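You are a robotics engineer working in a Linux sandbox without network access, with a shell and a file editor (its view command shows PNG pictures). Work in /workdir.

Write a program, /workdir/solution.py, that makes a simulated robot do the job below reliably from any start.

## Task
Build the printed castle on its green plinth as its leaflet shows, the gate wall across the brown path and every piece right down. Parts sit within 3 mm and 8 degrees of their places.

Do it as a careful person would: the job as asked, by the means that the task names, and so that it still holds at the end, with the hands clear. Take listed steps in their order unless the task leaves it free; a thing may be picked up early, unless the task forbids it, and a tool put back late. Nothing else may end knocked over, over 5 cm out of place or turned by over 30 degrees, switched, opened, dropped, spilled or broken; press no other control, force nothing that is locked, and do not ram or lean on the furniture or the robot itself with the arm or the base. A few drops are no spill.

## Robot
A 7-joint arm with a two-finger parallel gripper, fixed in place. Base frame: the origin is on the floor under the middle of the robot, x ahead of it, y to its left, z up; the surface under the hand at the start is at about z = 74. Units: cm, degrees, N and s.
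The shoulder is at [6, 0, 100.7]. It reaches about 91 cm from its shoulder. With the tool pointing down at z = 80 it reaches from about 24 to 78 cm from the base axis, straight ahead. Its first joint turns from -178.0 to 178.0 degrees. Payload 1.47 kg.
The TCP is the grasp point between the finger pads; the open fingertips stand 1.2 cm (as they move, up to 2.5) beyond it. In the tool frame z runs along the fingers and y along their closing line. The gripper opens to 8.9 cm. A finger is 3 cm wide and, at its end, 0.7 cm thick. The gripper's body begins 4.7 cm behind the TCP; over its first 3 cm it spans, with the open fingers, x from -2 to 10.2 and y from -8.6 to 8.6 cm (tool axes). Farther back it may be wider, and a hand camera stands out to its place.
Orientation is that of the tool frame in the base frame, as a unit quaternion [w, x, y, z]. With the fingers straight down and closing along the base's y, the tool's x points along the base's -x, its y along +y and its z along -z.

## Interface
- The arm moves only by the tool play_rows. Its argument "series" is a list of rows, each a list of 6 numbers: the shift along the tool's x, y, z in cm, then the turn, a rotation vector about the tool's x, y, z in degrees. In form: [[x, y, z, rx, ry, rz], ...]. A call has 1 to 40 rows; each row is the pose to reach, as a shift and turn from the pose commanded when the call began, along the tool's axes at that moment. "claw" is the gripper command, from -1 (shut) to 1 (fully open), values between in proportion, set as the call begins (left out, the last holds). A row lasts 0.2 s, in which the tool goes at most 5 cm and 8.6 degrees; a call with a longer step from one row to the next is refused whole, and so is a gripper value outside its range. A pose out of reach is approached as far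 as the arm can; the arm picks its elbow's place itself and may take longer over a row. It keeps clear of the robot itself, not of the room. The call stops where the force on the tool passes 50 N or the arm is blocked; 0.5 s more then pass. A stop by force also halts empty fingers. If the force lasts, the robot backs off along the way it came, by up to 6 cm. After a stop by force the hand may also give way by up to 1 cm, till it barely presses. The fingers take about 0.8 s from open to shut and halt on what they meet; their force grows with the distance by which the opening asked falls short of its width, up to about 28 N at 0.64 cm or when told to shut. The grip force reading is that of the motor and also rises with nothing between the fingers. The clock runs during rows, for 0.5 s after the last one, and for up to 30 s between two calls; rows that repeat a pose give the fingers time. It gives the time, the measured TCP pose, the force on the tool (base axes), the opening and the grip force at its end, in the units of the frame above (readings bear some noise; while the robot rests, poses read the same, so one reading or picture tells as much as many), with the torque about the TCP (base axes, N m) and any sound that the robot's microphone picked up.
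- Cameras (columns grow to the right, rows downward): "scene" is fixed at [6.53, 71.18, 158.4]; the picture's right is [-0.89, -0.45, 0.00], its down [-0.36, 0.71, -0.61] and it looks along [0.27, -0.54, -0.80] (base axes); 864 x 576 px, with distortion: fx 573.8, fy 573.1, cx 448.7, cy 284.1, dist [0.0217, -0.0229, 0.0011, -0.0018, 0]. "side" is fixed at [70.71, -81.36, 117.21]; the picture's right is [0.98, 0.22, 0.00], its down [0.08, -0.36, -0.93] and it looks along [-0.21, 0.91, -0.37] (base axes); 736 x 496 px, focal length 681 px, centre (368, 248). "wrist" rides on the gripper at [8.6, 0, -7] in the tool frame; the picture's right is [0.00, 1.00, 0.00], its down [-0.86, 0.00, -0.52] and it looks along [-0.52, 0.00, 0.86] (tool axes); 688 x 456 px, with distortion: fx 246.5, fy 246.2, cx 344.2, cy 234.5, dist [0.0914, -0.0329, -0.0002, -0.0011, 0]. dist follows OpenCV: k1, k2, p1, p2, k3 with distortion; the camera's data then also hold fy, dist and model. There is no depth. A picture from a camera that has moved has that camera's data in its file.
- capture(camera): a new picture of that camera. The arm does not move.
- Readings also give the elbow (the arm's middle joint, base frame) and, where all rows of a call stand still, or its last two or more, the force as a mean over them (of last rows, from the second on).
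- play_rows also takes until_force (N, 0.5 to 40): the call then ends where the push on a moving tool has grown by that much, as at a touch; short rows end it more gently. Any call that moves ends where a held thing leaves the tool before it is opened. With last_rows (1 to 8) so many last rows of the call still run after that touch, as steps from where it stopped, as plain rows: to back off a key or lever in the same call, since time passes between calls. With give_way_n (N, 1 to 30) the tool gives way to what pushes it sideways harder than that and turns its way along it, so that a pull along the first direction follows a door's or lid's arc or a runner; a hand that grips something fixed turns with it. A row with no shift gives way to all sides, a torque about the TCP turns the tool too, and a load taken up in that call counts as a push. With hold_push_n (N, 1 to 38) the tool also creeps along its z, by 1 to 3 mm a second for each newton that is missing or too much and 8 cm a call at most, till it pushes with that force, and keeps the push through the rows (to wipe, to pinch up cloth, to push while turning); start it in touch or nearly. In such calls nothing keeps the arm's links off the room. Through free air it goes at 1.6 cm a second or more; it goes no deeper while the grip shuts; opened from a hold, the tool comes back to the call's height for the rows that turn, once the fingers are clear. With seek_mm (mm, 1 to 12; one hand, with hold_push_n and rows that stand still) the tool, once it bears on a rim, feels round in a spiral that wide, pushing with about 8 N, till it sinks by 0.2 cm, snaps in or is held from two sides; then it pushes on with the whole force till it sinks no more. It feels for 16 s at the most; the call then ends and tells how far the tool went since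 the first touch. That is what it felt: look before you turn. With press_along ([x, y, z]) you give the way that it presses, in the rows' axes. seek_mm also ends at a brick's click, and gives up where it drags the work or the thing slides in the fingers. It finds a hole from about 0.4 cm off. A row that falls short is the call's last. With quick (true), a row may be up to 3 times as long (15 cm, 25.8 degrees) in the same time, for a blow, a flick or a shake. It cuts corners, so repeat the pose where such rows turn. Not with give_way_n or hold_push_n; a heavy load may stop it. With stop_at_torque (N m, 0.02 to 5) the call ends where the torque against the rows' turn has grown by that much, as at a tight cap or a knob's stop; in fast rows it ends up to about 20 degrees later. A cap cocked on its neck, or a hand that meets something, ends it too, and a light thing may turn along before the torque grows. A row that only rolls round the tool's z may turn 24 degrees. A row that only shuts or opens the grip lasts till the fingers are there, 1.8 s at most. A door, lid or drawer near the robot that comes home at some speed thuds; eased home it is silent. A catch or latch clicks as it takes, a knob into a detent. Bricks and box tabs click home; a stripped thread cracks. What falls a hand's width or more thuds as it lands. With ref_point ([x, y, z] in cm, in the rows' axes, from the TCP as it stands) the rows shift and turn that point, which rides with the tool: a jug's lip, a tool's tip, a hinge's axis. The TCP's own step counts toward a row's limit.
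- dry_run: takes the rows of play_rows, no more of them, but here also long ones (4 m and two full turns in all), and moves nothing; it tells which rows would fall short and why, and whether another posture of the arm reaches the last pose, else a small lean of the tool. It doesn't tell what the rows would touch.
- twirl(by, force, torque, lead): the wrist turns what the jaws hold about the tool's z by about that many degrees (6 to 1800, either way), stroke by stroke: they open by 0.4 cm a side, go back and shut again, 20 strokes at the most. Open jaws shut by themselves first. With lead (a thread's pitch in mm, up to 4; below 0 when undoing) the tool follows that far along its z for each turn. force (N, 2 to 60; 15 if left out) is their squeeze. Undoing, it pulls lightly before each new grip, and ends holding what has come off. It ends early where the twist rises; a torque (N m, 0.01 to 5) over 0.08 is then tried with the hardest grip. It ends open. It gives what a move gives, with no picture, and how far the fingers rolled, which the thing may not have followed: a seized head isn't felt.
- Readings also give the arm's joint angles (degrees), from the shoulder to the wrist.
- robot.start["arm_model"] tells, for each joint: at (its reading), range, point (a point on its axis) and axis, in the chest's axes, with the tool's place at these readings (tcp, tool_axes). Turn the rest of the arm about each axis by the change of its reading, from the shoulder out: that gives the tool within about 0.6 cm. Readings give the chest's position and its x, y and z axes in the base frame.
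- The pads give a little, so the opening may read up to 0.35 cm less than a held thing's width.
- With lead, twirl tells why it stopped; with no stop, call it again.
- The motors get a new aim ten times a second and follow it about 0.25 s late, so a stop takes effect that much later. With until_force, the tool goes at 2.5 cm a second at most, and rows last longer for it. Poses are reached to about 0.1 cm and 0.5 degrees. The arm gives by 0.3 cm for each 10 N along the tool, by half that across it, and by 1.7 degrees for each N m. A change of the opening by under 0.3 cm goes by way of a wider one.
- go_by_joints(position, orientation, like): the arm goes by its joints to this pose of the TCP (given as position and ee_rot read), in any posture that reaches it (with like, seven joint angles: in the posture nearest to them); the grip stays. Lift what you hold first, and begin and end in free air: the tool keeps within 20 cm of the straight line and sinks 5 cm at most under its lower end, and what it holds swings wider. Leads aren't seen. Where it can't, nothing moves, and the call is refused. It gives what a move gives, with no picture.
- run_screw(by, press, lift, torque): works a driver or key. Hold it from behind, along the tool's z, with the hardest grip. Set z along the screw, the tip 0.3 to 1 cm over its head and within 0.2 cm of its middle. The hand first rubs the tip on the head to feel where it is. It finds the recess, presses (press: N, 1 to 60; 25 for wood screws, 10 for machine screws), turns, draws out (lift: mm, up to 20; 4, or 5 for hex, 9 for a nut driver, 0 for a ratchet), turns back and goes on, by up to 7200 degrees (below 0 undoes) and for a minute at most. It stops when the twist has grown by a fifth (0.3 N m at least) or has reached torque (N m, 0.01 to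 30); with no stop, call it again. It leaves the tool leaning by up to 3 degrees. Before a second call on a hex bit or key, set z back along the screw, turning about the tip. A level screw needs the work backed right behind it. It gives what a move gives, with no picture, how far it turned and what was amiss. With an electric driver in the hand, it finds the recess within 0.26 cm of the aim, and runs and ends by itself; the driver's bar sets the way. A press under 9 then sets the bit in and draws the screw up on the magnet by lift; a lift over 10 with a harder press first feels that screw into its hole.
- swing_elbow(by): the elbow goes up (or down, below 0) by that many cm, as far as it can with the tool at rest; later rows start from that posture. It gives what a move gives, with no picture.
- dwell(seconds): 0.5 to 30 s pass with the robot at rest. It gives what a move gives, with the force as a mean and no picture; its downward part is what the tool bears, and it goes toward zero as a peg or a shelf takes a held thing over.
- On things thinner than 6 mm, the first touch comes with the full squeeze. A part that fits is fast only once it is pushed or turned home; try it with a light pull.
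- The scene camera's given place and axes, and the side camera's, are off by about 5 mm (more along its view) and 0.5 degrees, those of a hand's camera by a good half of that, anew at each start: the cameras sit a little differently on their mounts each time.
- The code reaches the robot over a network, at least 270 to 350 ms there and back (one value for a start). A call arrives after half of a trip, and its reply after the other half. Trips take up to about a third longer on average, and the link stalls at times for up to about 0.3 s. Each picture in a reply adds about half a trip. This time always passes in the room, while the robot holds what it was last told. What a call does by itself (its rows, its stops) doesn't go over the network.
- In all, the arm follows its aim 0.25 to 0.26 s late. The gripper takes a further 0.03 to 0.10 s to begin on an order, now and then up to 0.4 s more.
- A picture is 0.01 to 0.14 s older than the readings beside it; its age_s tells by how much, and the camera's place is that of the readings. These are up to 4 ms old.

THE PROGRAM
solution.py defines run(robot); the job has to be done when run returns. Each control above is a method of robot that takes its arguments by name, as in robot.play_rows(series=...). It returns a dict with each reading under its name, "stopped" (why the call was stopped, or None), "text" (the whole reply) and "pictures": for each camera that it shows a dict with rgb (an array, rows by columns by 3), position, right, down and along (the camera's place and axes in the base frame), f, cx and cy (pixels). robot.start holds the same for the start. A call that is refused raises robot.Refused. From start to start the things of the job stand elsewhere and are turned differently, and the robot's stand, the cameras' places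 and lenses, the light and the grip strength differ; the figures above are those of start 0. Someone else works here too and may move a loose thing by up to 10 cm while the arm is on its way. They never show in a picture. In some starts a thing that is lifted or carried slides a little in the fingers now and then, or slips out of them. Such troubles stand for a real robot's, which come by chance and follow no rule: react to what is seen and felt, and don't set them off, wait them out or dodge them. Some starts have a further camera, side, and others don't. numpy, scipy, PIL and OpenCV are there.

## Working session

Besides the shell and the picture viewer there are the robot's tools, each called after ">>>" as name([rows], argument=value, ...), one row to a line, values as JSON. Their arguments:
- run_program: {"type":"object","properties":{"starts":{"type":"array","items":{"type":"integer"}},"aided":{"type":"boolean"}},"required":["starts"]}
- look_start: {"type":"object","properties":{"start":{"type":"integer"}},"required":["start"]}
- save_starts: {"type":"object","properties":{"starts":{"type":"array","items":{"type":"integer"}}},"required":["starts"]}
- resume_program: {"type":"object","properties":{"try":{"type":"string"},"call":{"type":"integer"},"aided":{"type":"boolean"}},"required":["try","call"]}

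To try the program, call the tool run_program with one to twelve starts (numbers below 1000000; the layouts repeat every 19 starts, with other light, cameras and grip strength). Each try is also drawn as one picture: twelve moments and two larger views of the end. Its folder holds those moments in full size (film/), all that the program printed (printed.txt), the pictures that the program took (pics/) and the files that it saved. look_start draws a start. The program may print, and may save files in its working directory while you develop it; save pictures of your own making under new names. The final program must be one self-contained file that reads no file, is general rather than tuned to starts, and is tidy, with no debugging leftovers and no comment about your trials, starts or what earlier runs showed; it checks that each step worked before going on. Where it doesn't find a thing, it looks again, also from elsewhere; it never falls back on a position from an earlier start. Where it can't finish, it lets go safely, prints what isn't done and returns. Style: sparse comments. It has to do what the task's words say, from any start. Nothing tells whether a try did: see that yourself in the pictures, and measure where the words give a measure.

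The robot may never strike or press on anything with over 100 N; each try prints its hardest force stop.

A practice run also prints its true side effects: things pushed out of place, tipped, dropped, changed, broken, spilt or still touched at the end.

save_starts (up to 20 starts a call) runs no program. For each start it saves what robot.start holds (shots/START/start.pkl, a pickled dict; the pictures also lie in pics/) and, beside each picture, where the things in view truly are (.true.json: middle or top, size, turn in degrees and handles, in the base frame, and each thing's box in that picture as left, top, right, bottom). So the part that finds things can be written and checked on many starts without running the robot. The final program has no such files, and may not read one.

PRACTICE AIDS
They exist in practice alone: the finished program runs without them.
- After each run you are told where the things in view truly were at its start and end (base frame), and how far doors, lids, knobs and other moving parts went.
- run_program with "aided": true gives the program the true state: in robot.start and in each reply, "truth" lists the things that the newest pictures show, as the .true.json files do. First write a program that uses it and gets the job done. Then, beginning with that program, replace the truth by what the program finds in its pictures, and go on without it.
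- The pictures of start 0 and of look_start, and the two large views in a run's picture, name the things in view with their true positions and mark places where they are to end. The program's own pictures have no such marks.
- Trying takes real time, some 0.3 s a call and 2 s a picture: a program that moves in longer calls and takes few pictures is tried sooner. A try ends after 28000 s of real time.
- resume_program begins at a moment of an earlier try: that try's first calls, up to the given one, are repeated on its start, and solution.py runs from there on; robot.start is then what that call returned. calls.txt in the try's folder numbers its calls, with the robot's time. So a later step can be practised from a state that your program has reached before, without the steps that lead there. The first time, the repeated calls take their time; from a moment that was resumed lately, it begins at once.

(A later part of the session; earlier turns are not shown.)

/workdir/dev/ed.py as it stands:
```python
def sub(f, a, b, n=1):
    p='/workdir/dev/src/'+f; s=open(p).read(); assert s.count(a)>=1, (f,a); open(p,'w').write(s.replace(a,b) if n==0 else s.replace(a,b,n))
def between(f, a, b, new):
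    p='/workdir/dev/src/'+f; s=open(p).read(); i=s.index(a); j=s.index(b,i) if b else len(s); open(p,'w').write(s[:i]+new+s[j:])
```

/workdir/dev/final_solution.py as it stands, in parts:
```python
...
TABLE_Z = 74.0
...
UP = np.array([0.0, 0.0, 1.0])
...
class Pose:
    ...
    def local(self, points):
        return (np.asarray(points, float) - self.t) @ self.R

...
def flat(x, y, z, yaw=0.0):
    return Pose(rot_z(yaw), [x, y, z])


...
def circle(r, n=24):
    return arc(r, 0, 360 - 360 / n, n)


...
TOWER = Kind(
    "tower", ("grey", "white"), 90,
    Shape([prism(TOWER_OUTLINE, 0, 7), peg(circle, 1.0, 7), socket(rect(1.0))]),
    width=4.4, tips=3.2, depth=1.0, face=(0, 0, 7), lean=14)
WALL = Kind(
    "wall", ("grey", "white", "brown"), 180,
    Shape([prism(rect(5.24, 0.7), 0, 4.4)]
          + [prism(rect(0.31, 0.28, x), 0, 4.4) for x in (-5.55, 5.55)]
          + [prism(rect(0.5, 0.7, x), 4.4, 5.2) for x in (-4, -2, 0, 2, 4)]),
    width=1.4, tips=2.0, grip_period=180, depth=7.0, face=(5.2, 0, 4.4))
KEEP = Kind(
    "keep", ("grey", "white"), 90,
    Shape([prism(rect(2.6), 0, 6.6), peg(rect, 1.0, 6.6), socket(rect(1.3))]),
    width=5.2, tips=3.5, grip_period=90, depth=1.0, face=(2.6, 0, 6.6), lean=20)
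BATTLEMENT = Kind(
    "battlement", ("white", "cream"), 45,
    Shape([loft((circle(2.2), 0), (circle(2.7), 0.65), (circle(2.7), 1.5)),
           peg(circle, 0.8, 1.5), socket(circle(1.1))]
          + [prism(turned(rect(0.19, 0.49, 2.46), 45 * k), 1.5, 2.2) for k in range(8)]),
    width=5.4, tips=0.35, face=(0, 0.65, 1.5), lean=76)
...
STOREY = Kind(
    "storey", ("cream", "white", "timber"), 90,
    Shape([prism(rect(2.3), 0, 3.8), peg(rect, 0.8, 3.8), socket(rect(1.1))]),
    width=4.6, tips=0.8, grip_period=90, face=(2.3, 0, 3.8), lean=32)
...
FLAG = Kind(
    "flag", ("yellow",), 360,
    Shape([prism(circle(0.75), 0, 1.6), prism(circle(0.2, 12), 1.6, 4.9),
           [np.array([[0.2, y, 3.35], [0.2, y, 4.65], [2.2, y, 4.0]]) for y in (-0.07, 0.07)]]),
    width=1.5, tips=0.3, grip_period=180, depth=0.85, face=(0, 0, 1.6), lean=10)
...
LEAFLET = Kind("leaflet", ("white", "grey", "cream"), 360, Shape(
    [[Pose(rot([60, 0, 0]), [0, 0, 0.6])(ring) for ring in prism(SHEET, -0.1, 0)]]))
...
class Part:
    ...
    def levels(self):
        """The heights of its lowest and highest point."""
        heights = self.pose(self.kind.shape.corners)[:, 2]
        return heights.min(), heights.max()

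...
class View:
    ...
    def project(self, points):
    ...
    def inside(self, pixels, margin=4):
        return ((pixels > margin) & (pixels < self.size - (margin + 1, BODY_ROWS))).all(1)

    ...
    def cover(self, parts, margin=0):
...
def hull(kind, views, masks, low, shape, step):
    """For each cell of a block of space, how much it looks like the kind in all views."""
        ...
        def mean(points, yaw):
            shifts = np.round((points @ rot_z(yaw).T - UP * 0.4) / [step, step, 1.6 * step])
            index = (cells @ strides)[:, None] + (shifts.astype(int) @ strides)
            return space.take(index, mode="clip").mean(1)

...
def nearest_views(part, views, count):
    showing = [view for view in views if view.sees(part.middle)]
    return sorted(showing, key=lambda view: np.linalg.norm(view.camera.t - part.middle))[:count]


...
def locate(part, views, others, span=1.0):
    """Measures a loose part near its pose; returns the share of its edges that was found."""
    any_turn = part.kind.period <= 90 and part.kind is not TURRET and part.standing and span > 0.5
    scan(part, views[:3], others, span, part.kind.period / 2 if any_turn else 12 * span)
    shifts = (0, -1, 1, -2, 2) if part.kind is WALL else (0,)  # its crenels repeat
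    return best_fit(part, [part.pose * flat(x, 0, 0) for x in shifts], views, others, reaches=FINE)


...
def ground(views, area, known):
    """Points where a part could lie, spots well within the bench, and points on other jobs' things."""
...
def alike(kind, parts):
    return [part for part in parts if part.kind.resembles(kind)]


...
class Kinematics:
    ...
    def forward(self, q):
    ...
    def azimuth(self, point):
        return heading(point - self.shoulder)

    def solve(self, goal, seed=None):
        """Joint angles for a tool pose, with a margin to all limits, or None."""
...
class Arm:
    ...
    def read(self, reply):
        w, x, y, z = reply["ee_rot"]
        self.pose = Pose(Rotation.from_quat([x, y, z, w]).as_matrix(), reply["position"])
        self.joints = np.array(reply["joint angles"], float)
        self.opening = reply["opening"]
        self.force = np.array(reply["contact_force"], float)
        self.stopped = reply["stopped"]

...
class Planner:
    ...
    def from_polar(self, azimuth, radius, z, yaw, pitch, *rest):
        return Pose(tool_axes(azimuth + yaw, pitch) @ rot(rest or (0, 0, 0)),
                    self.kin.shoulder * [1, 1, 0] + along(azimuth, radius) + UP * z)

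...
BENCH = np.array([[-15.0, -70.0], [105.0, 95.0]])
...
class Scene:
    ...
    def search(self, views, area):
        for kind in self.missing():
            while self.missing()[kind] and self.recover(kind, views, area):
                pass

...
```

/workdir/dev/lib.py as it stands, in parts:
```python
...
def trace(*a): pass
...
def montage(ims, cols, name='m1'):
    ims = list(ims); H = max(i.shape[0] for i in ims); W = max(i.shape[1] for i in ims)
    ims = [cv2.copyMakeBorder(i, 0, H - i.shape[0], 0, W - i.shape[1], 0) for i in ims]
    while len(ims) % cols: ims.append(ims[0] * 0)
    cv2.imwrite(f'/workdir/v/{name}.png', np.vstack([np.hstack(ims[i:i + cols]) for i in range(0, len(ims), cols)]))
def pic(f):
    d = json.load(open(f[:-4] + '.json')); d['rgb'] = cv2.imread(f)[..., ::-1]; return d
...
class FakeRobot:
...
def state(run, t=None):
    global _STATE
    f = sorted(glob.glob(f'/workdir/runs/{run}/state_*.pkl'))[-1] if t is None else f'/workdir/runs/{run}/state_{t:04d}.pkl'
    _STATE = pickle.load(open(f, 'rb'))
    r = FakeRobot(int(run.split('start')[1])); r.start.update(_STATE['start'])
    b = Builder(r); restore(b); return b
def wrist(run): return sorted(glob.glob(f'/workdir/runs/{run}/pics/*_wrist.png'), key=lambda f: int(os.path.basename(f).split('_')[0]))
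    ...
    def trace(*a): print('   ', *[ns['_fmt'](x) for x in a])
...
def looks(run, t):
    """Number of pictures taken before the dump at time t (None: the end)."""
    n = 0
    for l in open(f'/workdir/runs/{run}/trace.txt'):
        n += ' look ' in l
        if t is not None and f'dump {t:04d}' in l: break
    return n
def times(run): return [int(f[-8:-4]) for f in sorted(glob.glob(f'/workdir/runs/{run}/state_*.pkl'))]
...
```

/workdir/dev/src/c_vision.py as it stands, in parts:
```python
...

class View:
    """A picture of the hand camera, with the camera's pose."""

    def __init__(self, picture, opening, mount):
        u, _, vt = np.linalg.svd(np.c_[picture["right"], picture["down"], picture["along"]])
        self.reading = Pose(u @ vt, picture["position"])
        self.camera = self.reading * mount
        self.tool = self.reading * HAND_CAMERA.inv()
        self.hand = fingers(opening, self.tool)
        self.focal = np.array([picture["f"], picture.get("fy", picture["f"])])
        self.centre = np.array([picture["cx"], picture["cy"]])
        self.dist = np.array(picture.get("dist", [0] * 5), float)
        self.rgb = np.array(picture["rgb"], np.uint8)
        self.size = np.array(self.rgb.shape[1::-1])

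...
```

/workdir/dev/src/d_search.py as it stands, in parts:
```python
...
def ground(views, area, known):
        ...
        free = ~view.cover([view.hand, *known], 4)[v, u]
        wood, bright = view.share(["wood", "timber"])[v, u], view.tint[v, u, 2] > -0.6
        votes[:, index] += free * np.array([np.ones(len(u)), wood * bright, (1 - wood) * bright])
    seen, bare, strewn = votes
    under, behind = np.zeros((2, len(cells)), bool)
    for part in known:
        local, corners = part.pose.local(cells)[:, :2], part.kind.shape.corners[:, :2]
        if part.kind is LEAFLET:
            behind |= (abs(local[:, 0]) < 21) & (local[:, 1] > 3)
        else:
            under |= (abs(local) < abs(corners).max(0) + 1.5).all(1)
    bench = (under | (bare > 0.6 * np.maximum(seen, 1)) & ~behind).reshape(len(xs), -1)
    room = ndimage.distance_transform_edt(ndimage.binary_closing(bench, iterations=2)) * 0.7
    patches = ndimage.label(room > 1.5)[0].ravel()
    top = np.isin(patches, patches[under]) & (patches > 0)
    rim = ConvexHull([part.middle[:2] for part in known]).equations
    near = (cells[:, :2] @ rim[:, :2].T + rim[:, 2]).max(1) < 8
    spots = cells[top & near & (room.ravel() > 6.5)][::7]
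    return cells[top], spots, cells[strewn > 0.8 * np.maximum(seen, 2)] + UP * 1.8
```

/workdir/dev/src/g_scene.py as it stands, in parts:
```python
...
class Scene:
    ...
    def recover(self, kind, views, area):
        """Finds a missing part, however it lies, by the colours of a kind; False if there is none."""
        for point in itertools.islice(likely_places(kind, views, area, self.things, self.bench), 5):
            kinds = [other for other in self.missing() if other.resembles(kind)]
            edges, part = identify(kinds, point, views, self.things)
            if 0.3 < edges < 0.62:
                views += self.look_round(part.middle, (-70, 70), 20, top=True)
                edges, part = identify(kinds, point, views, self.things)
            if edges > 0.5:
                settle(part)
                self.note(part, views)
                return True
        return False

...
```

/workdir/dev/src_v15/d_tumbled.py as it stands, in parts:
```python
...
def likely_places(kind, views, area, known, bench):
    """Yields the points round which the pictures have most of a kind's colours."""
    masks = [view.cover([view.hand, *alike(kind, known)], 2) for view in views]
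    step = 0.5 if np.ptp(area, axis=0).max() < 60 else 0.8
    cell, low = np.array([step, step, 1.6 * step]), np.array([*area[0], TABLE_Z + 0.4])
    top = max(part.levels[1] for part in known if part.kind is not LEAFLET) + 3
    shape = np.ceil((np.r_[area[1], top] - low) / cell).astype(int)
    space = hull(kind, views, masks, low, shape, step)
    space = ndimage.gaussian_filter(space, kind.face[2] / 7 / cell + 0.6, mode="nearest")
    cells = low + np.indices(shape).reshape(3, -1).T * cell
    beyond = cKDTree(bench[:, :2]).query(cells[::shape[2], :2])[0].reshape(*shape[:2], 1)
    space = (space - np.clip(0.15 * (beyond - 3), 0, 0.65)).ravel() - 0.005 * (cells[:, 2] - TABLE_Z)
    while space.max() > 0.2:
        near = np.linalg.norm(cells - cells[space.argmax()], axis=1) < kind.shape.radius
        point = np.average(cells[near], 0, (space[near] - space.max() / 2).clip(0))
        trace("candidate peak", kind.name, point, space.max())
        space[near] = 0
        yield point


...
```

```bash
cd /workdir && cat > /tmp/cam.py <<'E'
exec(open('/workdir/dev/lib.py').read())
def blur(rgb):
    g=np.float32(rgb).mean(2)
    def mag(s):
        x=cv2.GaussianBlur(g,(0,0),s); return np.hypot(cv2.Sobel(x,-1,1,0),cv2.Sobel(x,-1,0,1))
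    a,b=mag(0.5),mag(2.0)
    m=(b>np.percentile(b,97))
    ad=cv2.dilate(a,np.ones((3,3))); bd=cv2.dilate(b,np.ones((3,3)))
    return np.median(ad[m]/bd[m])
def noise(rgb):
    g=np.float32(rgb)[...,1]
    k=np.float32([[1,-2,1],[-2,4,-2],[1,-2,1]])/6
    r=cv2.filter2D(g,-1,k); m=g>np.percentile(g,60)
    return np.abs(r[m]).clip(0,np.percentile(np.abs(r[m]),90)).mean()*1.35
rows=[];seen=set()
for f in sorted(glob.glob('/workdir/shots/*/pics/000_wrist.png'))+sorted(glob.glob('/workdir/runs/*/pics/000_wrist.png')):
    d=f.split('/')[-3]; s=int(d.split('start')[-1])
    if s in seen: continue
    seen.add(s)
    rgb=cv2.imread(f)[...,::-1]
    g=rgb.mean(2); m=(g>np.percentile(g,70))
    rows.append((blur(rgb),s,noise(rgb),np.median(rgb[m],0),(rgb.max(2)>=254).mean()))
rows.sort(key=lambda r:r[0])
for r in rows: print('%.2f'%r[0],r[1],'L%d'%(r[1]%19),'noise %.2f'%r[2],r[3].astype(int),'sat %.2f'%r[4])
E
python3 /tmp/cam.py > /tmp/cam.txt; wc -l /tmp/cam.txt; head -24 /tmp/cam.txt; echo ...; awk 'NR%12==0' /tmp/cam.txt; echo noisy; sort -k5 -n /tmp/cam.txt | tail -8; echo sat; awk '{print $NF,$0}' /tmp/cam.txt | sort -n | tail -6; echo dark; tr -d '[]' < /tmp/cam.txt | sort -k7 -n | head -8
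```

```text
143 /tmp/cam.txt
1.71 416 L17 noise 0.70 [185 161 126] sat 0.00
1.77 193 L3 noise 0.69 [165 140 105] sat 0.00
1.79 1055 L10 noise 0.70 [174 153 116] sat 0.00
1.79 1042 L16 noise 0.78 [194 164 131] sat 0.00
1.79 1068 L4 noise 0.71 [167 140 105] sat 0.00
1.79 28 L9 noise 0.71 [160 139 110] sat 0.00
1.80 1034 L8 noise 0.70 [148 135 107] sat 0.00
1.80 1060 L15 noise 0.74 [180 151 113] sat 0.00
1.82 1052 L7 noise 0.76 [193 170 130] sat 0.00
1.83 192 L2 noise 0.71 [165 146 122] sat 0.00
1.85 1056 L11 noise 0.71 [158 141 113] sat 0.00
1.87 1050 L5 noise 0.70 [147 119  79] sat 0.00
1.87 1054 L9 noise 0.71 [176 143 111] sat 0.00
1.87 1040 L14 noise 0.71 [133 113  87] sat 0.00
1.88 418 L0 noise 0.79 [187 164 128] sat 0.00
1.89 205 L15 noise 0.72 [181 152 110] sat 0.00
1.90 1066 L2 noise 0.72 [170 151 117] sat 0.00
1.92 1061 L16 noise 0.70 [143 132 105] sat 0.00
1.93 6 L6 noise 0.72 [178 156 125] sat 0.00
1.93 1058 L13 noise 0.73 [180 153 108] sat 0.00
1.94 9 L9 noise 0.73 [173 146 105] sat 0.00
1.95 194 L4 noise 0.70 [182 166 129] sat 0.00
1.95 104 L9 noise 0.72 [137 121  87] sat 0.00
1.95 1032 L6 noise 0.70 [174 145 109] sat 0.00
...
1.87 1050 L5 noise 0.70 [147 119  79] sat 0.00
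1.95 1032 L6 noise 0.70 [174 145 109] sat 0.00
2.03 1070 L6 noise 0.71 [165 136  99] sat 0.00
2.08 30 L11 noise 0.78 [172 144 103] sat 0.00
2.12 3 L3 noise 0.76 [184 161 118] sat 0.00
2.17 412 L13 noise 0.80 [154 126  95] sat 0.00
2.20 102 L7 noise 0.80 [132 116  90] sat 0.00
2.25 1074 L10 noise 0.77 [160 143 114] sat 0.00
2.31 1053 L8 noise 0.90 [150 132 110] sat 0.00
2.36 1037 L11 noise 0.95 [186 160 123] sat 0.00
2.43 1072 L8 noise 1.02 [176 158 141] sat 0.00
noisy
2.44 1051 L6 noise 1.02 [210 169 122] sat 0.00
2.23 1020 L13 noise 1.03 [167 143 104] sat 0.00
2.43 1044 L18 noise 1.03 [190 171 133] sat 0.00
2.49 17 L17 noise 1.03 [168 145 112] sat 0.00
2.47 197 L7 noise 1.04 [160 143 118] sat 0.00
2.40 403 L4 noise 1.05 [173 138  95] sat 0.00
2.51 1000 L12 noise 1.08 [182 153 115] sat 0.00
2.39 4 L4 noise 1.10 [201 167 126] sat 0.00
sat
0.00 2.50 1001 L13 noise 0.85 [143 120  90] sat 0.00
0.00 2.51 1000 L12 noise 1.08 [182 153 115] sat 0.00
0.00 2.52 407 L8 noise 0.94 [153 116  76] sat 0.00
0.00 2.57 409 L10 noise 0.99 [181 152 110] sat 0.00
0.00 2.60 1009 L2 noise 0.91 [149 135 106] sat 0.00
0.02 2.05 1 L1 noise 0.75 [193 164 115] sat 0.02
dark
2.18 1077 L13 noise 0.81 121 103  77 sat 0.00
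1.87 1040 L14 noise 0.71 133 113  87 sat 0.00
2.32 431 L13 noise 0.83 140 113  80 sat 0.00
2.25 1078 L14 noise 0.81 135 114  84 sat 0.00
2.13 13 L13 noise 0.79 133 115  88 sat 0.00
2.20 102 L7 noise 0.80 132 116  90 sat 0.00
2.35 1039 L13 noise 0.94 133 116  81 sat 0.00
2.52 407 L8 noise 0.94 153 116  76 sat 0.00
```

```bash
cd /workdir && cat > /tmp/cam2.py <<'E'
exec(open('/workdir/dev/lib.py').read())
def var(rgb):
    g=np.float32(rgb[...,1])
    fine,coarse=(cv2.dilate(cv2.magnitude(*(cv2.Sobel(cv2.GaussianBlur(g,(0,0),s),-1,*d) for d in ((1,0),(0,1)))),np.ones((3,3)))[::3,::3] for s in (0.5,2))
    m=coarse>np.percentile(coarse,97)
    return 3.75/(np.median(fine[m]/coarse[m])**2-1)
for run in ['031_start416','014_start193','031_start418','014_start205','031_start412','030_start409','030_start407','031_start431']:
    fs=wrist(run)[::4]
    v=np.array([var(cv2.imread(f)) for f in fs])
    print(run,len(v),np.percentile(v,[0,10,50,90,100]))
E
python3 /tmp/cam2.py; grep "candidate tower <4[0-9]\.\S* 7" runs/031_start412/trace.txt | tail -4;  grep "candidate fallen tower <4[0-9]\.\S* 7" runs/031_start412/trace.txt | tail -4; grep -h "wasn't where" runs/0[1-3]*/trace.txt | awk '{print $4}' | sort | uniq -c
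```

```text
031_start416 73 [1.73 1.77 1.88 2.1  2.31]
014_start193 43 [1.66 1.98 2.09 2.2  2.37]
031_start418 40 [1.44 1.6  1.69 1.75 1.82]
014_start205 46 [1.37 1.48 1.56 1.64 1.84]
031_start412 27 [1.01 1.05 1.14 1.21 1.52]
030_start409 43 [0.72 0.77 0.82 0.94 1.  ]
030_start407 38 [0.76 0.81 0.88 0.95 1.1 ]
031_start431 39 [0.88 0.9  0.95 1.01 1.09]
 464 candidate tower <47.78 72.24 74.00 yaw -5.3 tilt 0.0> 0.35 0.24 0 0.89
 471 candidate tower <47.78 72.24 74.00 yaw -5.3 tilt 0.0> 0.35 0.24 0 0.89
 620 candidate tower <48.62 73.00 74.00 yaw 85.5 tilt 0.0> 0.63 0.63 0 0.82
      3 battlement
      6 keep
      7 tower
      5 turret
```

```bash
cd /workdir && cat > /tmp/e2.py <<'E'
exec(open('/workdir/dev/ed.py').read())
sub('c_vision.py','''class View:
''','''def sharpened(rgb):
    """A picture with the blur of a soft lens undone, as measured on its strongest edges."""
    image = np.float32(rgb)
    slopes = []
    for sigma in (0.5, 2):
        smooth = cv2.GaussianBlur(image[..., 1], (0, 0), sigma)
        slope = np.hypot(cv2.Sobel(smooth, -1, 1, 0), cv2.Sobel(smooth, -1, 0, 1))
        slopes.append(cv2.dilate(slope, np.ones((3, 3)))[::3, ::3] + 1e-3)
    fine, coarse = slopes
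    ratio = np.median((fine / coarse)[coarse >= np.percentile(coarse, 97)])
    blur = (2 ** 2 - 0.5 ** 2) / max(ratio ** 2 - 1, 1)  # a variance, in pixels squared
    amount = np.clip(1.1 * (blur - 1), 0, 1.5)
    return np.uint8(np.clip(image + amount * (image - cv2.GaussianBlur(image, (0, 0), 1.2)) + 0.5, 0, 255))


class View:
''')
sub('c_vision.py','np.array(picture["rgb"], np.uint8)','sharpened(picture["rgb"])')
E
python3 /tmp/e2.py; cat > /tmp/cam3.py <<'E'
exec(open('/workdir/dev/lib.py').read())
exec(open('/tmp/cam2.py').read().split('\n',1)[1].split('for run')[0])
S=sharpened
for run in sys.argv[1:]:
    T=times(run); b=state(run,T[1]); n=looks(run,T[1])
    parts=list(b.loose)
    if run.endswith('416'): parts+=[Part(BATTLEMENT,flat(16.9,32.7,74,44)),Part(BATTLEMENT,flat(20.3,42.25,74,1))]
    for mode in (0,1):
        sharpened=S if mode else (lambda x:np.array(x))
        V=[View(pic(f),8.87,b.mount) for f in wrist(run)[1:n+1]]
        res=collections.defaultdict(list)
        for p in parts:
            q=Part(p.kind,p.pose); res[p.kind.name].append(locate(q,nearest_views(q,V[:-3],5),[o for o in parts if o is not p]+[b.plinth],0.5))
        fake=[locate(q,nearest_views(q,V,5),parts+[b.plinth],1.0) for q in [Part(k,flat(x,y,74,10)) for k in (TOWER,BATTLEMENT,FLAG,WALL) for x,y in ((60,-25),(25,60),(45,65))]]
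        print(run,mode,'var %.2f'%np.median([var(v.rgb) for v in V[::3]]),' '.join('%s %.2f'%(k[:4],min(v)) for k,v in sorted(res.items())),'fake %.2f %.2f'%(np.median(fake),max(fake)))
E
python3 /tmp/cam3.py 031_start416 014_start193 031_start418 014_start205 031_start412 030_start409 031_start431
```

```text
031_start416 0 var 1.88 batt 0.50 flag 0.72 keep 0.70 roof 0.60 stor 0.64 towe 0.65 turr 0.74 wall 0.67 fake 0.03 0.35
031_start416 1 var 1.34 batt 0.62 flag 0.74 keep 0.73 roof 0.64 stor 0.69 towe 0.68 turr 0.75 wall 0.72 fake 0.09 0.52
014_start193 0 var 1.98 batt 0.55 flag 0.63 keep 0.66 roof 0.64 stor 0.60 towe 0.65 turr 0.76 wall 0.65 fake 0.06 0.19
014_start193 1 var 1.39 batt 0.65 flag 0.67 keep 0.69 roof 0.68 stor 0.66 towe 0.69 turr 0.76 wall 0.69 fake 0.14 0.27
031_start418 0 var 1.63 batt 0.60 flag 0.72 keep 0.75 roof 0.71 stor 0.71 towe 0.69 turr 0.84 wall 0.68 fake 0.04 0.31
031_start418 1 var 1.24 batt 0.66 flag 0.76 keep 0.78 roof 0.75 stor 0.75 towe 0.72 turr 0.84 wall 0.71 fake 0.09 0.50
014_start205 0 var 1.54 batt 0.62 flag 0.75 keep 0.74 roof 0.70 stor 0.70 towe 0.71 turr 0.85 wall 0.72 fake 0.04 0.35
014_start205 1 var 1.19 batt 0.68 flag 0.77 keep 0.77 roof 0.74 stor 0.73 towe 0.73 turr 0.85 wall 0.75 fake 0.08 0.53
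031_start412 0 var 1.14 batt 0.72 flag 0.78 keep 0.74 roof 0.70 stor 0.79 towe 0.74 turr 0.87 wall 0.73 fake 0.28 0.38
031_start412 1 var 1.05 batt 0.73 flag 0.80 keep 0.75 roof 0.70 stor 0.79 towe 0.75 turr 0.87 wall 0.73 fake 0.30 0.41
030_start409 0 var 0.79 batt 0.76 flag 0.81 keep 0.87 roof 0.78 stor 0.82 towe 0.80 turr 0.95 wall 0.81 fake 0.24 0.41
030_start409 1 var 0.79 batt 0.76 flag 0.81 keep 0.87 roof 0.78 stor 0.82 towe 0.80 turr 0.95 wall 0.81 fake 0.24 0.41
031_start431 0 var 0.92 batt 0.75 flag 0.81 keep 0.81 roof 0.77 stor 0.81 towe 0.73 turr 0.95 wall 0.79 fake 0.34 0.42
031_start431 1 var 0.92 batt 0.75 flag 0.81 keep 0.81 roof 0.77 stor 0.81 towe 0.73 turr 0.95 wall 0.79 fake 0.34 0.42
```

```bash
cd /workdir && ls dev /tmp/*.py | head -120; cat > /tmp/lp.py <<'E'
exec(open('/workdir/dev/lib.py').read())
# rank of the true place among the likely places, for every recorded search after a slip
import re
def places(kind, views, area, known, bench, w):
    masks = [view.cover([view.hand, *alike(kind, known)], 2) for view in views]
    step = 0.5 if np.ptp(area, axis=0).max() < 60 else 0.8
    cell, low = np.array([step, step, 1.6 * step]), np.array([*area[0], TABLE_Z + 0.4])
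    top = max(part.levels[1] for part in known if part.kind is not LEAFLET) + 3
    shape = np.ceil((np.r_[area[1], top] - low) / cell).astype(int)
    raw = hull(kind, views, masks, low, shape, step)
    cells = low + np.indices(shape).reshape(3, -1).T * cell
    beyond = cKDTree(bench[:, :2]).query(cells[::shape[2], :2])[0].reshape(*shape[:2], 1)
    out=[]
    for ww in w:
        space = ndimage.gaussian_filter(raw, kind.face[2] / 7 / cell + 0.6, mode="nearest")
        wide = ndimage.gaussian_filter(raw, kind.shape.radius / cell * [1,1,0.3], mode="nearest")
        space = space - ww*wide.clip(0)
        space = (space - np.clip(0.15 * (beyond - 3), 0, 0.65)).ravel() - 0.005 * (cells[:, 2] - TABLE_Z)
        P=[]
        while space.max() > 0.05 and len(P)<25:
            near = np.linalg.norm(cells - cells[space.argmax()], axis=1) < kind.shape.radius
            P.append((np.average(cells[near], 0, (space[near] - space.max() / 2).clip(0)),space.max()))
            space[near] = 0
        out.append(P)
    return out
def report(tag,out,true):
    s=tag
    for P in out:
        r=[i for i,(p,v) in enumerate(P) if np.linalg.norm(p-true)<3.5]
        f=[v for p,v in P if np.linalg.norm(p-true)>6]
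        s+='  | rank %s %.2f false %.2f'%(r[0] if r else '-', P[r[0]][1] if r else 0, f[0] if f else 0)
    print(s,flush=True)
W=(0,0.7,1.0)
if __name__=='__main__':
  for run in ['031_start416','031_start412','031_start415','031_start424','031_start422']:
    T=times(run); b=state(run,T[1]); n=looks(run,T[1])
    V=[View(pic(f),8.87,b.mount) for f in wrist(run)[1:n+1]]
    b.bench=ground(V,BENCH,b.things)[0]
    for kind in (BATTLEMENT,TOWER,STOREY,WALL):
        p=[q for q in b.loose if q.kind is kind][-1]
        if run.endswith('416') and kind is BATTLEMENT: p=Part(BATTLEMENT,flat(16.9,32.7,74,44))
        report(run+' '+kind.name,places(kind,V,BENCH,[q for q in b.things if q is not p],b.bench,W),p.middle)
E
python3 /tmp/lp.py
```

```text
/tmp/c1.py
/tmp/cam.py
/tmp/cam2.py
/tmp/cam3.py
/tmp/e.py
/tmp/e1.py
/tmp/e2.py
/tmp/l1.py
/tmp/l2.py
/tmp/mem.py
/tmp/o1.py
/tmp/slips.py
/tmp/t.py
/tmp/t1.py
/tmp/t10.py
/tmp/t11.py
/tmp/t12.py
/tmp/t13.py
/tmp/t2.py
/tmp/t20.py
/tmp/t21.py
/tmp/t22.py
/tmp/t23.py
/tmp/t24.py
/tmp/t25.py
/tmp/t26.py
/tmp/t27.py
/tmp/t28.py
/tmp/t3.py
/tmp/t4.py
/tmp/t5.py
/tmp/t6.py
/tmp/t7.py
/tmp/t8.py
/tmp/t9.py
/tmp/v1.py
/tmp/v2.py
/tmp/v3.py
/tmp/v4.py
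/tmp/w1.py
/tmp/w2.py

dev:
base0.py
cal.pkl
dims.py
drop.py
e1.py
e2.py
e3.py
e4.py
e5.py
ed.py
final.py
final_solution.py
found0.pkl
found1.pkl
found2.pkl
found3.pkl
found4.pkl
found5.pkl
found6.pkl
found7.pkl
found8.pkl
found9.pkl
geo.py
lib.py
mk.sh
src
src_v11
src_v14
src_v15
sum.sh
tr.sh
trace.py
view.py
x0.py
x1.py
x2.py
x3.py
xs.py
031_start416 battlement  | rank - 0.00 false 0.97  | rank 1 0.76 false 0.79  | rank 1 0.76 false 0.79
031_start416 tower  | rank - 0.00 false 0.86  | rank 23 0.45 false 0.67  | rank 13 0.45 false 0.60
031_start416 storey  | rank 22 0.83 false 0.93  | rank 0 0.83 false 0.77  | rank 0 0.83 false 0.76
031_start416 wall  | rank 20 0.58 false 0.93  | rank 17 0.58 false 0.90  | rank 13 0.58 false 0.89
031_start412 battlement  | rank 11 0.81 false 0.93  | rank 0 0.81 false 0.77  | rank 0 0.81 false 0.72
031_start412 tower  | rank 12 0.54 false 0.86  | rank 7 0.54 false 0.70  | rank 5 0.54 false 0.69
031_start412 storey  | rank 6 0.78 false 0.88  | rank 0 0.78 false 0.75  | rank 0 0.78 false 0.73
031_start412 wall  | rank 23 0.33 false 0.93  | rank 23 0.33 false 0.90  | rank 19 0.33 false 0.90
031_start415 battlement  | rank 23 0.87 false 0.97  | rank 0 0.87 false 0.78  | rank 0 0.87 false 0.76
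031_start415 tower  | rank 24 0.54 false 0.90  | rank 16 0.54 false 0.70  | rank 6 0.54 false 0.65
031_start415 storey  | rank 8 0.86 false 0.94  | rank 0 0.86 false 0.79  | rank 0 0.86 false 0.77
031_start415 wall  | rank 22 0.40 false 0.95  | rank 23 0.40 false 0.92  | rank 22 0.40 false 0.92
031_start424 battlement  | rank - 0.00 false 0.93  | rank 0 0.80 false 0.79  | rank 0 0.80 false 0.74
031_start424 tower  | rank - 0.00 false 0.86  | rank 21 0.42 false 0.69  | rank 18 0.42 false 0.66
031_start424 storey  | rank 5 0.85 false 0.90  | rank 0 0.85 false 0.74  | rank 0 0.85 false 0.71
031_start424 wall  | rank - 0.00 false 0.92  | rank - 0.00 false 0.90  | rank - 0.00 false 0.90
031_start422 battlement  | rank 11 0.89 false 0.95  | rank 0 0.89 false 0.74  | rank 0 0.89 false 0.69
031_start422 tower  | rank 14 0.61 false 0.88  | rank 3 0.61 false 0.68  | rank 1 0.61 false 0.63
031_start422 storey  | rank 8 0.83 false 0.92  | rank 0 0.83 false 0.76  | rank 0 0.83 false 0.71
031_start422 wall  | rank 5 0.85 false 0.94  | rank 3 0.85 false 0.90  | rank 2 0.85 false 0.90
```

```bash
cd /workdir && cat > /tmp/lp2.py <<'E'
__name__='x'
exec(open('/tmp/lp.py').read())
ims=[]
for run in ['031_start416','031_start415','031_start424']:
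    T=times(run); b=state(run,T[1]); n=looks(run,T[1])
    V=[View(pic(f),8.87,b.mount) for f in wrist(run)[1:n+1]]
    b.bench=ground(V,BENCH,b.things)[0]
    g=np.stack(np.meshgrid(np.arange(-15,105,.25),np.arange(95,-70,-.25),[74.]),-1).reshape(-1,3)
    acc=np.zeros((len(g),3));cnt=np.zeros(len(g))
    for v in V:
        px=v.project(g); ok=v.inside(px); u,w=np.round(px[ok]).astype(int).T; fr=~v.cover([v.hand],3)[w,u]
        i=np.nonzero(ok)[0][fr]; acc[i]+=v.rgb[w[fr],u[fr]]; cnt[i]+=1
    im=np.uint8(acc/np.maximum(cnt,1)[:,None]).reshape(660,480,3)[...,::-1].copy()
    f=lambda p:(int((p[0]+15)*4),int((95-p[1])*4))
    for p in b.bench[::2]: im[f(p)[1]-1,f(p)[0]]=(0,255,0)
    for kind,col in ((WALL,(0,0,255)),(BATTLEMENT,(255,0,0))):
        for p,v in places(kind,V,BENCH,b.things,b.bench,(0.7,))[0][:14]:
            cv2.circle(im,f(p),5,col,2); cv2.putText(im,'%.0f'%(p[2]-74),(f(p)[0]+6,f(p)[1]),0,0.4,col,1)
    ims.append(im)
montage(ims,3)
E
python3 /tmp/lp2.py
```

```text
(no output)
```

View /workdir/v/m1.png

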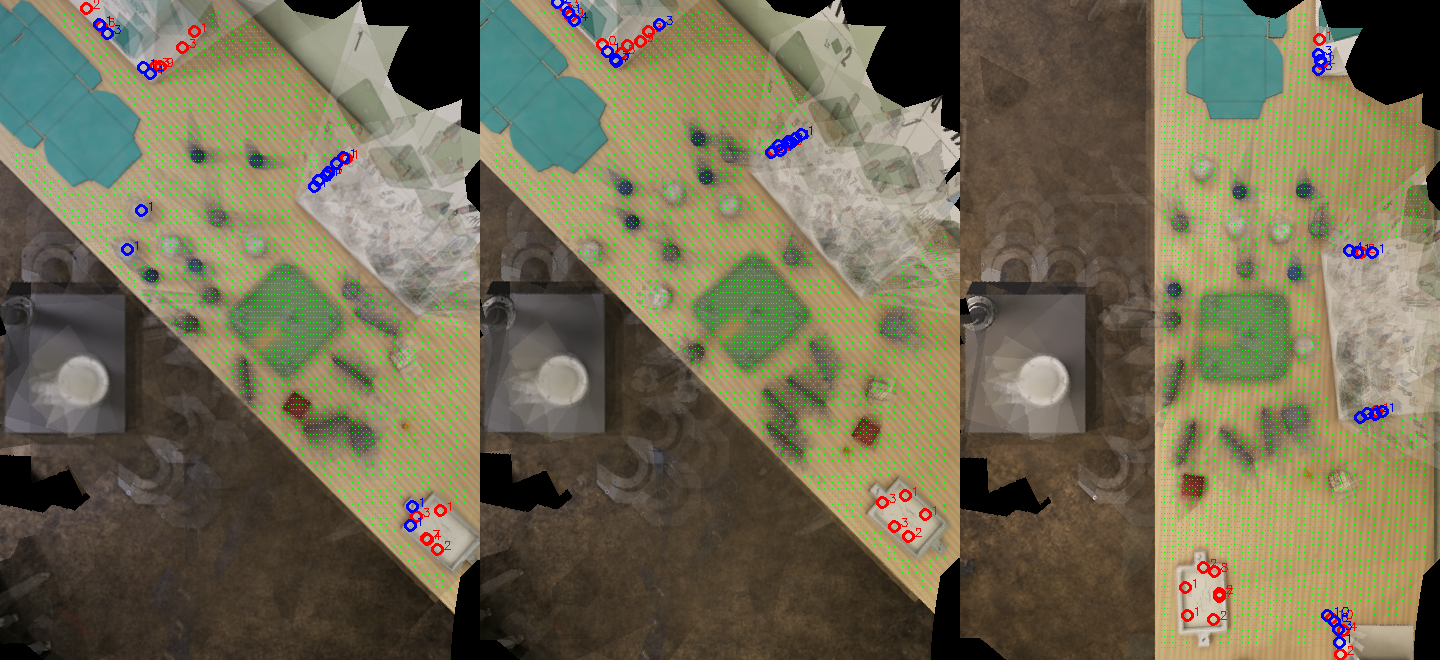

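```bash
cd /workdir && cat > /tmp/e3.py <<'E'
exec(open('/workdir/dev/ed.py').read())
sub('d_search.py','''            behind |= (abs(local[:, 0]) < 21) & (local[:, 1] > 3)
''','''            behind |= (abs(local[:, 0]) < 25) & (local[:, 1] > 1)
''')
sub('d_search.py','''    bench = (under | (bare > 0.6 * np.maximum(seen, 1)) & ~behind).reshape(len(xs), -1)
''','''    clutter = strewn > 0.8 * np.maximum(seen, 2)
    bulky = ndimage.uniform_filter(np.float32(clutter.reshape(len(xs), -1)), 15) > 0.45
    shunned = behind | ndimage.binary_dilation(bulky, iterations=7).ravel()
    bench = (under | (bare > 0.6 * np.maximum(seen, 1)) & ~shunned).reshape(len(xs), -1)
''')
sub('d_search.py','cells[strewn > 0.8 * np.maximum(seen, 2)] + UP * 1.8','cells[clutter] + UP * 1.8')
E
python3 /tmp/e3.py; python3 /tmp/lp.py; python3 /tmp/lp2.py
```

```text
031_start416 battlement  | rank 16 0.76 false 0.87  | rank 1 0.76 false 0.79  | rank 1 0.76 false 0.79
031_start416 tower  | rank 2 0.45 false 0.48  | rank 1 0.45 false 0.45  | rank 1 0.45 false 0.45
031_start416 storey  | rank 3 0.83 false 0.85  | rank 0 0.83 false 0.76  | rank 0 0.83 false 0.76
031_start416 wall  | rank 3 0.58 false 0.67  | rank 3 0.58 false 0.67  | rank 3 0.58 false 0.67
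031_start412 battlement  | rank 4 0.81 false 0.93  | rank 0 0.81 false 0.72  | rank 0 0.81 false 0.69
031_start412 tower  | rank 3 0.54 false 0.86  | rank 3 0.54 false 0.70  | rank 3 0.54 false 0.69
031_start412 storey  | rank 2 0.78 false 0.88  | rank 0 0.78 false 0.74  | rank 0 0.78 false 0.71
031_start412 wall  | rank 13 0.33 false 0.93  | rank 13 0.33 false 0.90  | rank 10 0.33 false 0.90
031_start415 battlement  | rank 0 0.87 false 0.83  | rank 0 0.87 false 0.58  | rank 0 0.87 false 0.57
031_start415 tower  | rank 0 0.54 false 0.42  | rank 0 0.54 false 0.31  | rank 0 0.54 false 0.31
031_start415 storey  | rank 0 0.86 false 0.80  | rank 0 0.86 false 0.52  | rank 0 0.86 false 0.49
031_start415 wall  | rank 8 0.40 false 0.53  | rank 6 0.40 false 0.52  | rank 6 0.40 false 0.52
031_start424 battlement  | rank 7 0.80 false 0.89  | rank 0 0.80 false 0.71  | rank 0 0.80 false 0.67
031_start424 tower  | rank 11 0.42 false 0.71  | rank 3 0.42 false 0.61  | rank 3 0.42 false 0.57
031_start424 storey  | rank 1 0.85 false 0.88  | rank 0 0.85 false 0.70  | rank 0 0.85 false 0.68
031_start424 wall  | rank - 0.00 false 0.84  | rank 21 0.26 false 0.84  | rank 21 0.26 false 0.84
031_start422 battlement  | rank 0 0.89 false 0.84  | rank 0 0.89 false 0.52  | rank 0 0.89 false 0.51
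031_start422 tower  | rank 0 0.61 false 0.35  | rank 0 0.61 false 0.31  | rank 0 0.61 false 0.31
031_start422 storey  | rank 0 0.83 false 0.77  | rank 0 0.83 false 0.55  | rank 0 0.83 false 0.46
031_start422 wall  | rank 0 0.85 false 0.47  | rank 0 0.85 false 0.44  | rank 0 0.85 false 0.44
```

View /workdir/v/m1.png

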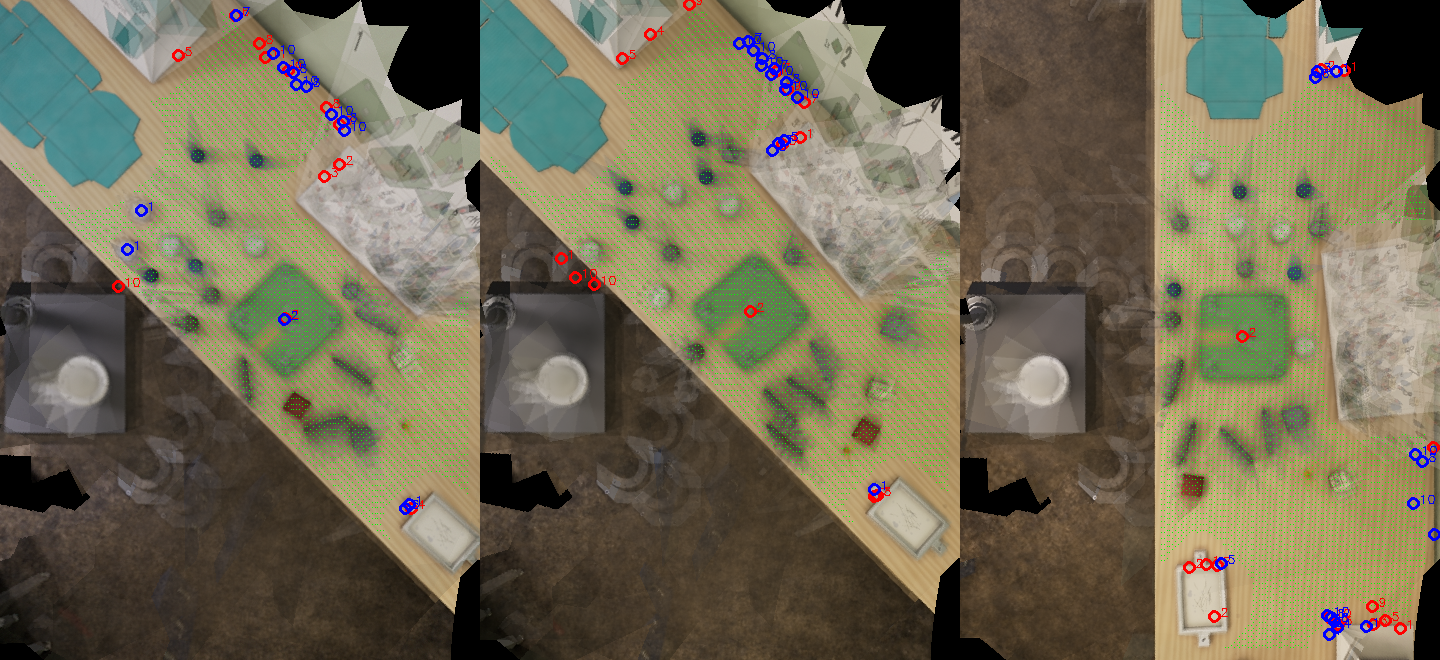

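```bash
cd /workdir && cat > /tmp/e4.py <<'E'
exec(open('/workdir/dev/ed.py').read())
sub('d_search.py','''            behind |= (abs(local[:, 0]) < 25) & (local[:, 1] > 1)
''','''            behind |= (abs(local[:, 0]) < 21) & (local[:, 1] > 3)
''')
sub('d_search.py','''    clutter = strewn > 0.8 * np.maximum(seen, 2)
    bulky = ndimage.uniform_filter(np.float32(clutter.reshape(len(xs), -1)), 15) > 0.45
    shunned = behind | ndimage.binary_dilation(bulky, iterations=7).ravel()
    bench = (under | (bare > 0.6 * np.maximum(seen, 1)) & ~shunned).reshape(len(xs), -1)
''','''    bench = (under | (bare > 0.6 * np.maximum(seen, 1)) & ~behind).reshape(len(xs), -1)
''')
sub('d_search.py','''    return cells[top], spots, cells[clutter] + UP * 1.8
''','''    clutter = strewn > 0.8 * np.maximum(seen, 2)
    bulky = ndimage.uniform_filter(np.float32(clutter | behind).reshape(bench.shape), 15) > 0.4
    apart = ndimage.distance_transform_edt(~bulky).ravel() * 0.7 > 5.5
    return cells[top & (under | apart)], spots, cells[clutter] + UP * 1.8
''')
sub('d_tumbled.py','''    space = ndimage.gaussian_filter(space, kind.face[2] / 7 / cell + 0.6, mode="nearest")
''','''    around = ndimage.gaussian_filter(space, kind.shape.radius / cell * [1, 1, 0.3], mode="nearest")
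    space = ndimage.gaussian_filter(space, kind.face[2] / 7 / cell + 0.6, mode="nearest") - 0.7 * around.clip(0)
''')
sub('g_scene.py','''        for point in itertools.islice(likely_places(kind, views, area, self.things, self.bench), 5):
''','''        places = likely_places(kind, views, area, self.things, self.bench)
        for point in itertools.islice(places, 12 if area is BENCH else 5):
''')
E
python3 /tmp/e4.py; python3 /tmp/lp.py | cut -d'|' -f1,3; cat > /tmp/r1.py <<'E'
exec(open('/workdir/dev/lib.py').read())
b=state('031_start415',538)
keep=[p for p in b.loose if p.kind is KEEP][0]
kin=b.arm.kin; print(kin.shoulder, kin.range, keep.pose.t, keep.pose.yaw, kin.azimuth(keep.pose.t))
print(kin.forward(np.zeros(7))[1], kin.forward(np.zeros(7))[0].t)
R0=kin.range.copy()
def maxr(pitch,z,dyaw=0):
    best=0,None
    for r in np.arange(70,96,0.25):
        t=b.planner.from_polar(9,r,z,dyaw,pitch); q=kin.solve(t)
        if q is not None: best=r,q.round()
    return best
for lab in ('as is','loose'):
    print(lab)
    for p in (30,40,50,60,70): print(p,maxr(p,78),maxr(p,78,20)[0],maxr(p,81)[0],maxr(p,88))
    kin.range[3,0]=27; kin.range[5,0]=-60
E
python3 /tmp/r1.py
```

```text
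031_start416 battlement  | rank 1 0.76 false 0.79  
031_start416 tower  | rank 1 0.45 false 0.45  
031_start416 storey  | rank 0 0.83 false 0.76  
031_start416 wall  | rank 2 0.58 false 0.67  
031_start412 battlement  | rank 0 0.81 false 0.72  
031_start412 tower  | rank 3 0.54 false 0.70  
031_start412 storey  | rank 0 0.78 false 0.74  
031_start412 wall  | rank 12 0.33 false 0.90  
031_start415 battlement  | rank 0 0.87 false 0.45  
031_start415 tower  | rank 0 0.54 false 0.30  
031_start415 storey  | rank 0 0.86 false 0.51  
031_start415 wall  | rank 4 0.40 false 0.50  
031_start424 battlement  | rank 0 0.80 false 0.68  
031_start424 tower  | rank 2 0.42 false 0.54  
031_start424 storey  | rank 0 0.85 false 0.53  
031_start424 wall  | rank 19 0.26 false 0.73  
031_start422 battlement  | rank 0 0.89 false 0.50  
031_start422 tower  | rank 0 0.61 false 0.32  
031_start422 storey  | rank 0 0.83 false 0.55  
031_start422 wall  | rank 0 0.85 false 0.52  
[  5.99  -0.02 100.7 ] [[-166.  166.]
 [-107.  109.]
 [-166.  166.]
 [  34.  176.]
 [-166.  166.]
 [   8.  169.]
 [-166.  166.]] [93.81 14.22 74.  ] 61.40926009439788 9.20778915709952
[[  5.99  -0.02 100.7 ]
 [  5.99  -0.02 100.7 ]
 [  5.99  -0.02 130.  ]
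 [ 11.24  -0.01 130.  ]
 [  3.48  -0.02 164.25]
 [  3.48  -0.02 164.25]
 [ -4.12  -0.02 173.95]] [ -4.12  -0.02 188.93]
as is
30 (np.float64(83.25), array([ 9., 78.,  0., 36., -0., 37.,  0.])) 82.5 83.5 (np.float64(83.25), array([ 9., 68.,  0., 37., -0., 45.,  0.]))
40 (np.float64(85.75), array([ 9., 81.,  0., 34., -0., 24.,  0.])) 84.75 86.0 (np.float64(86.25), array([ 9., 72.,  0., 35., -0., 33.,  0.]))
50 (np.float64(87.0), array([ 9., 84.,  0., 36., -0., 10.,  0.])) 86.0 87.5 (np.float64(88.25), array([ 9., 75.,  0., 36., -0., 19.,  0.]))
60 (0, None) 86.5 0 (0, None)
70 (0, None) 86.5 0 (0, None)
loose
30 (np.float64(83.5), array([ 9., 80.,  0., 32., -0., 39.,  0.])) 82.75 83.75 (np.float64(83.5), array([ 9., 71.,  0., 31., -0., 48.,  0.]))
40 (np.float64(86.0), array([ 9., 85.,  0., 27., -0., 27.,  0.])) 85.0 86.25 (np.float64(86.5), array([ 9., 75.,  0., 30., -0., 35.,  0.]))
50 (np.float64(87.25), array([ 9., 86.,  0., 32., -0., 12.,  0.])) 86.5 88.0 (np.float64(88.5), array([ 9., 78.,  0., 31., -0., 21.,  0.]))
60 (np.float64(87.75), array([ 9., 92.,  0., 29., -0., -1.,  0.])) 87.0 88.5 (np.float64(89.5), array([ 9., 81.,  0., 33., -0.,  7.,  0.]))
70 (np.float64(87.0), array([  9.,  96.,   0.,  28.,   0., -15.,  -0.])) 87.0 88.0 (np.float64(89.5), array([ 9., 85.,  0., 32.,  0., -7., -0.]))
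```

```bash
cd /workdir && cat > /tmp/r2.py <<'E'
exec(open('/workdir/dev/lib.py').read())
import re
seen={}
for d in sorted(glob.glob('/workdir/runs/0[1-3]*_start*'),reverse=True):
    run=os.path.basename(d); s=int(run.split('start')[1])
    if s%19 in seen: continue
    try: T=times(run); b=state(run,T[1]); assert T[1]<200 and len(b.loose)>=18
    except Exception: continue
    seen[s%19]=[(p.kind.name,round(float(np.hypot(p.pose.t[0]-6,p.pose.t[1])),1)) for p in b.loose if np.hypot(p.pose.t[0]-6,p.pose.t[1])>77]
for k in sorted(seen): print(k,seen[k])
# moves by the other person
for f in sorted(glob.glob('/workdir/runs/0[1-3]*/trace.txt')):
    L=open(f).read().split('\n'); last=None; n=0
    for i,l in enumerate(L):
        m=re.search(r'(?:STEP (?:gate )?(\w+) \S+|NOTE move (\w+)) <(\S+) (\S+) ',l)
        if m: last=(m.group(1) or m.group(2),float(m.group(3)),float(m.group(4))); n+=1
        if "wasn't where" in l or "get round" in l or "get hold" in l:
            for k in L[i+1:]:
                q=re.search(r'found '+last[0]+r' <(\S+) (\S+) ',k)
                if q:
                    x,y=float(q.group(1)),float(q.group(2))
                    print(f.split('/')[-2],l.split('TROUBLE')[1][-32:],'pick',n,'r %.1f -> %.1f'%(np.hypot(last[1]-6,last[2]),np.hypot(x-6,y)),'d %.1f'%np.hypot(x-last[1],y-last[2])); break
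E
python3 /tmp/r2.py
```

```text
0 [('roof', 78.6)]
1 [('turret', 81.8), ('turret', 77.8), ('tower', 82.2), ('storey', 80.8)]
2 [('turret', 77.1), ('storey', 83.0), ('roof', 83.0), ('keep', 80.4)]
3 []
4 [('tower', 79.7), ('storey', 78.0), ('keep', 78.0), ('wall', 84.8)]
5 [('roof', 79.9), ('battlement', 80.0)]
6 [('turret', 80.1), ('tower', 77.9), ('storey', 78.0)]
7 [('tower', 82.3), ('battlement', 79.3), ('keep', 85.2)]
8 [('tower', 77.3), ('keep', 84.6)]
9 [('turret', 77.4), ('keep', 83.6)]
10 [('keep', 82.0), ('battlement', 80.9)]
11 [('storey', 81.7), ('keep', 82.4)]
12 [('keep', 80.2), ('storey', 82.5), ('roof', 81.9)]
13 [('storey', 79.3)]
14 []
15 [('keep', 79.1)]
16 [('storey', 78.1), ('keep', 83.1)]
17 [('storey', 79.3), ('flag', 80.9)]
18 [('keep', 84.2)]
012_start0 e tower wasn't where it had been pick 1 r 61.9 -> 65.2 d 6.4
012_start10 e tower wasn't where it had been pick 1 r 36.3 -> 39.1 d 8.4
012_start10 gers didn't get hold of the wall pick 30 r 52.1 -> 51.8 d 1.9
012_start2 ngers didn't get round the tower pick 4 r 40.7 -> 42.0 d 18.6
012_start2 ngers didn't get round the tower pick 11 r 39.5 -> 43.7 d 6.0
012_start2 ingers didn't get round the roof pick 35 r 50.9 -> 50.4 d 26.7
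012_start9 ngers didn't get round the tower pick 3 r 57.9 -> 59.3 d 51.2
013_start14 e tower wasn't where it had been pick 4 r 68.8 -> 61.6 d 7.3
013_start16 e tower wasn't where it had been pick 3 r 41.6 -> 41.1 d 5.8
014_start190 he keep wasn't where it had been pick 9 r 75.6 -> 82.3 d 6.7
014_start193 he keep wasn't where it had been pick 10 r 42.8 -> 44.1 d 2.1
014_start203 tlement wasn't where it had been pick 13 r 46.4 -> 50.9 d 9.2
028_start209 e tower wasn't where it had been pick 2 r 32.1 -> 37.8 d 6.8
030_start401  turret wasn't where it had been pick 15 r 54.9 -> 52.4 d 9.3
030_start402 he keep wasn't where it had been pick 10 r 42.8 -> 44.2 d 2.5
030_start406 tlement wasn't where it had been pick 15 r 70.3 -> 65.1 d 7.5
031_start413 tlement wasn't where it had been pick 12 r 69.9 -> 68.3 d 7.3
031_start415 he keep wasn't where it had been pick 12 r 83.1 -> 89.0 d 5.8
031_start418 e tower wasn't where it had been pick 3 r 58.9 -> 52.4 d 6.5
031_start422  turret wasn't where it had been pick 18 r 46.2 -> 54.3 d 10.0
031_start429 idn't get hold of the battlement pick 13 r 40.0 -> 35.0 d 6.7
031_start430 he keep wasn't where it had been pick 9 r 80.2 -> 86.9 d 8.7
031_start431  turret wasn't where it had been pick 15 r 66.3 -> 57.5 d 8.8
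```

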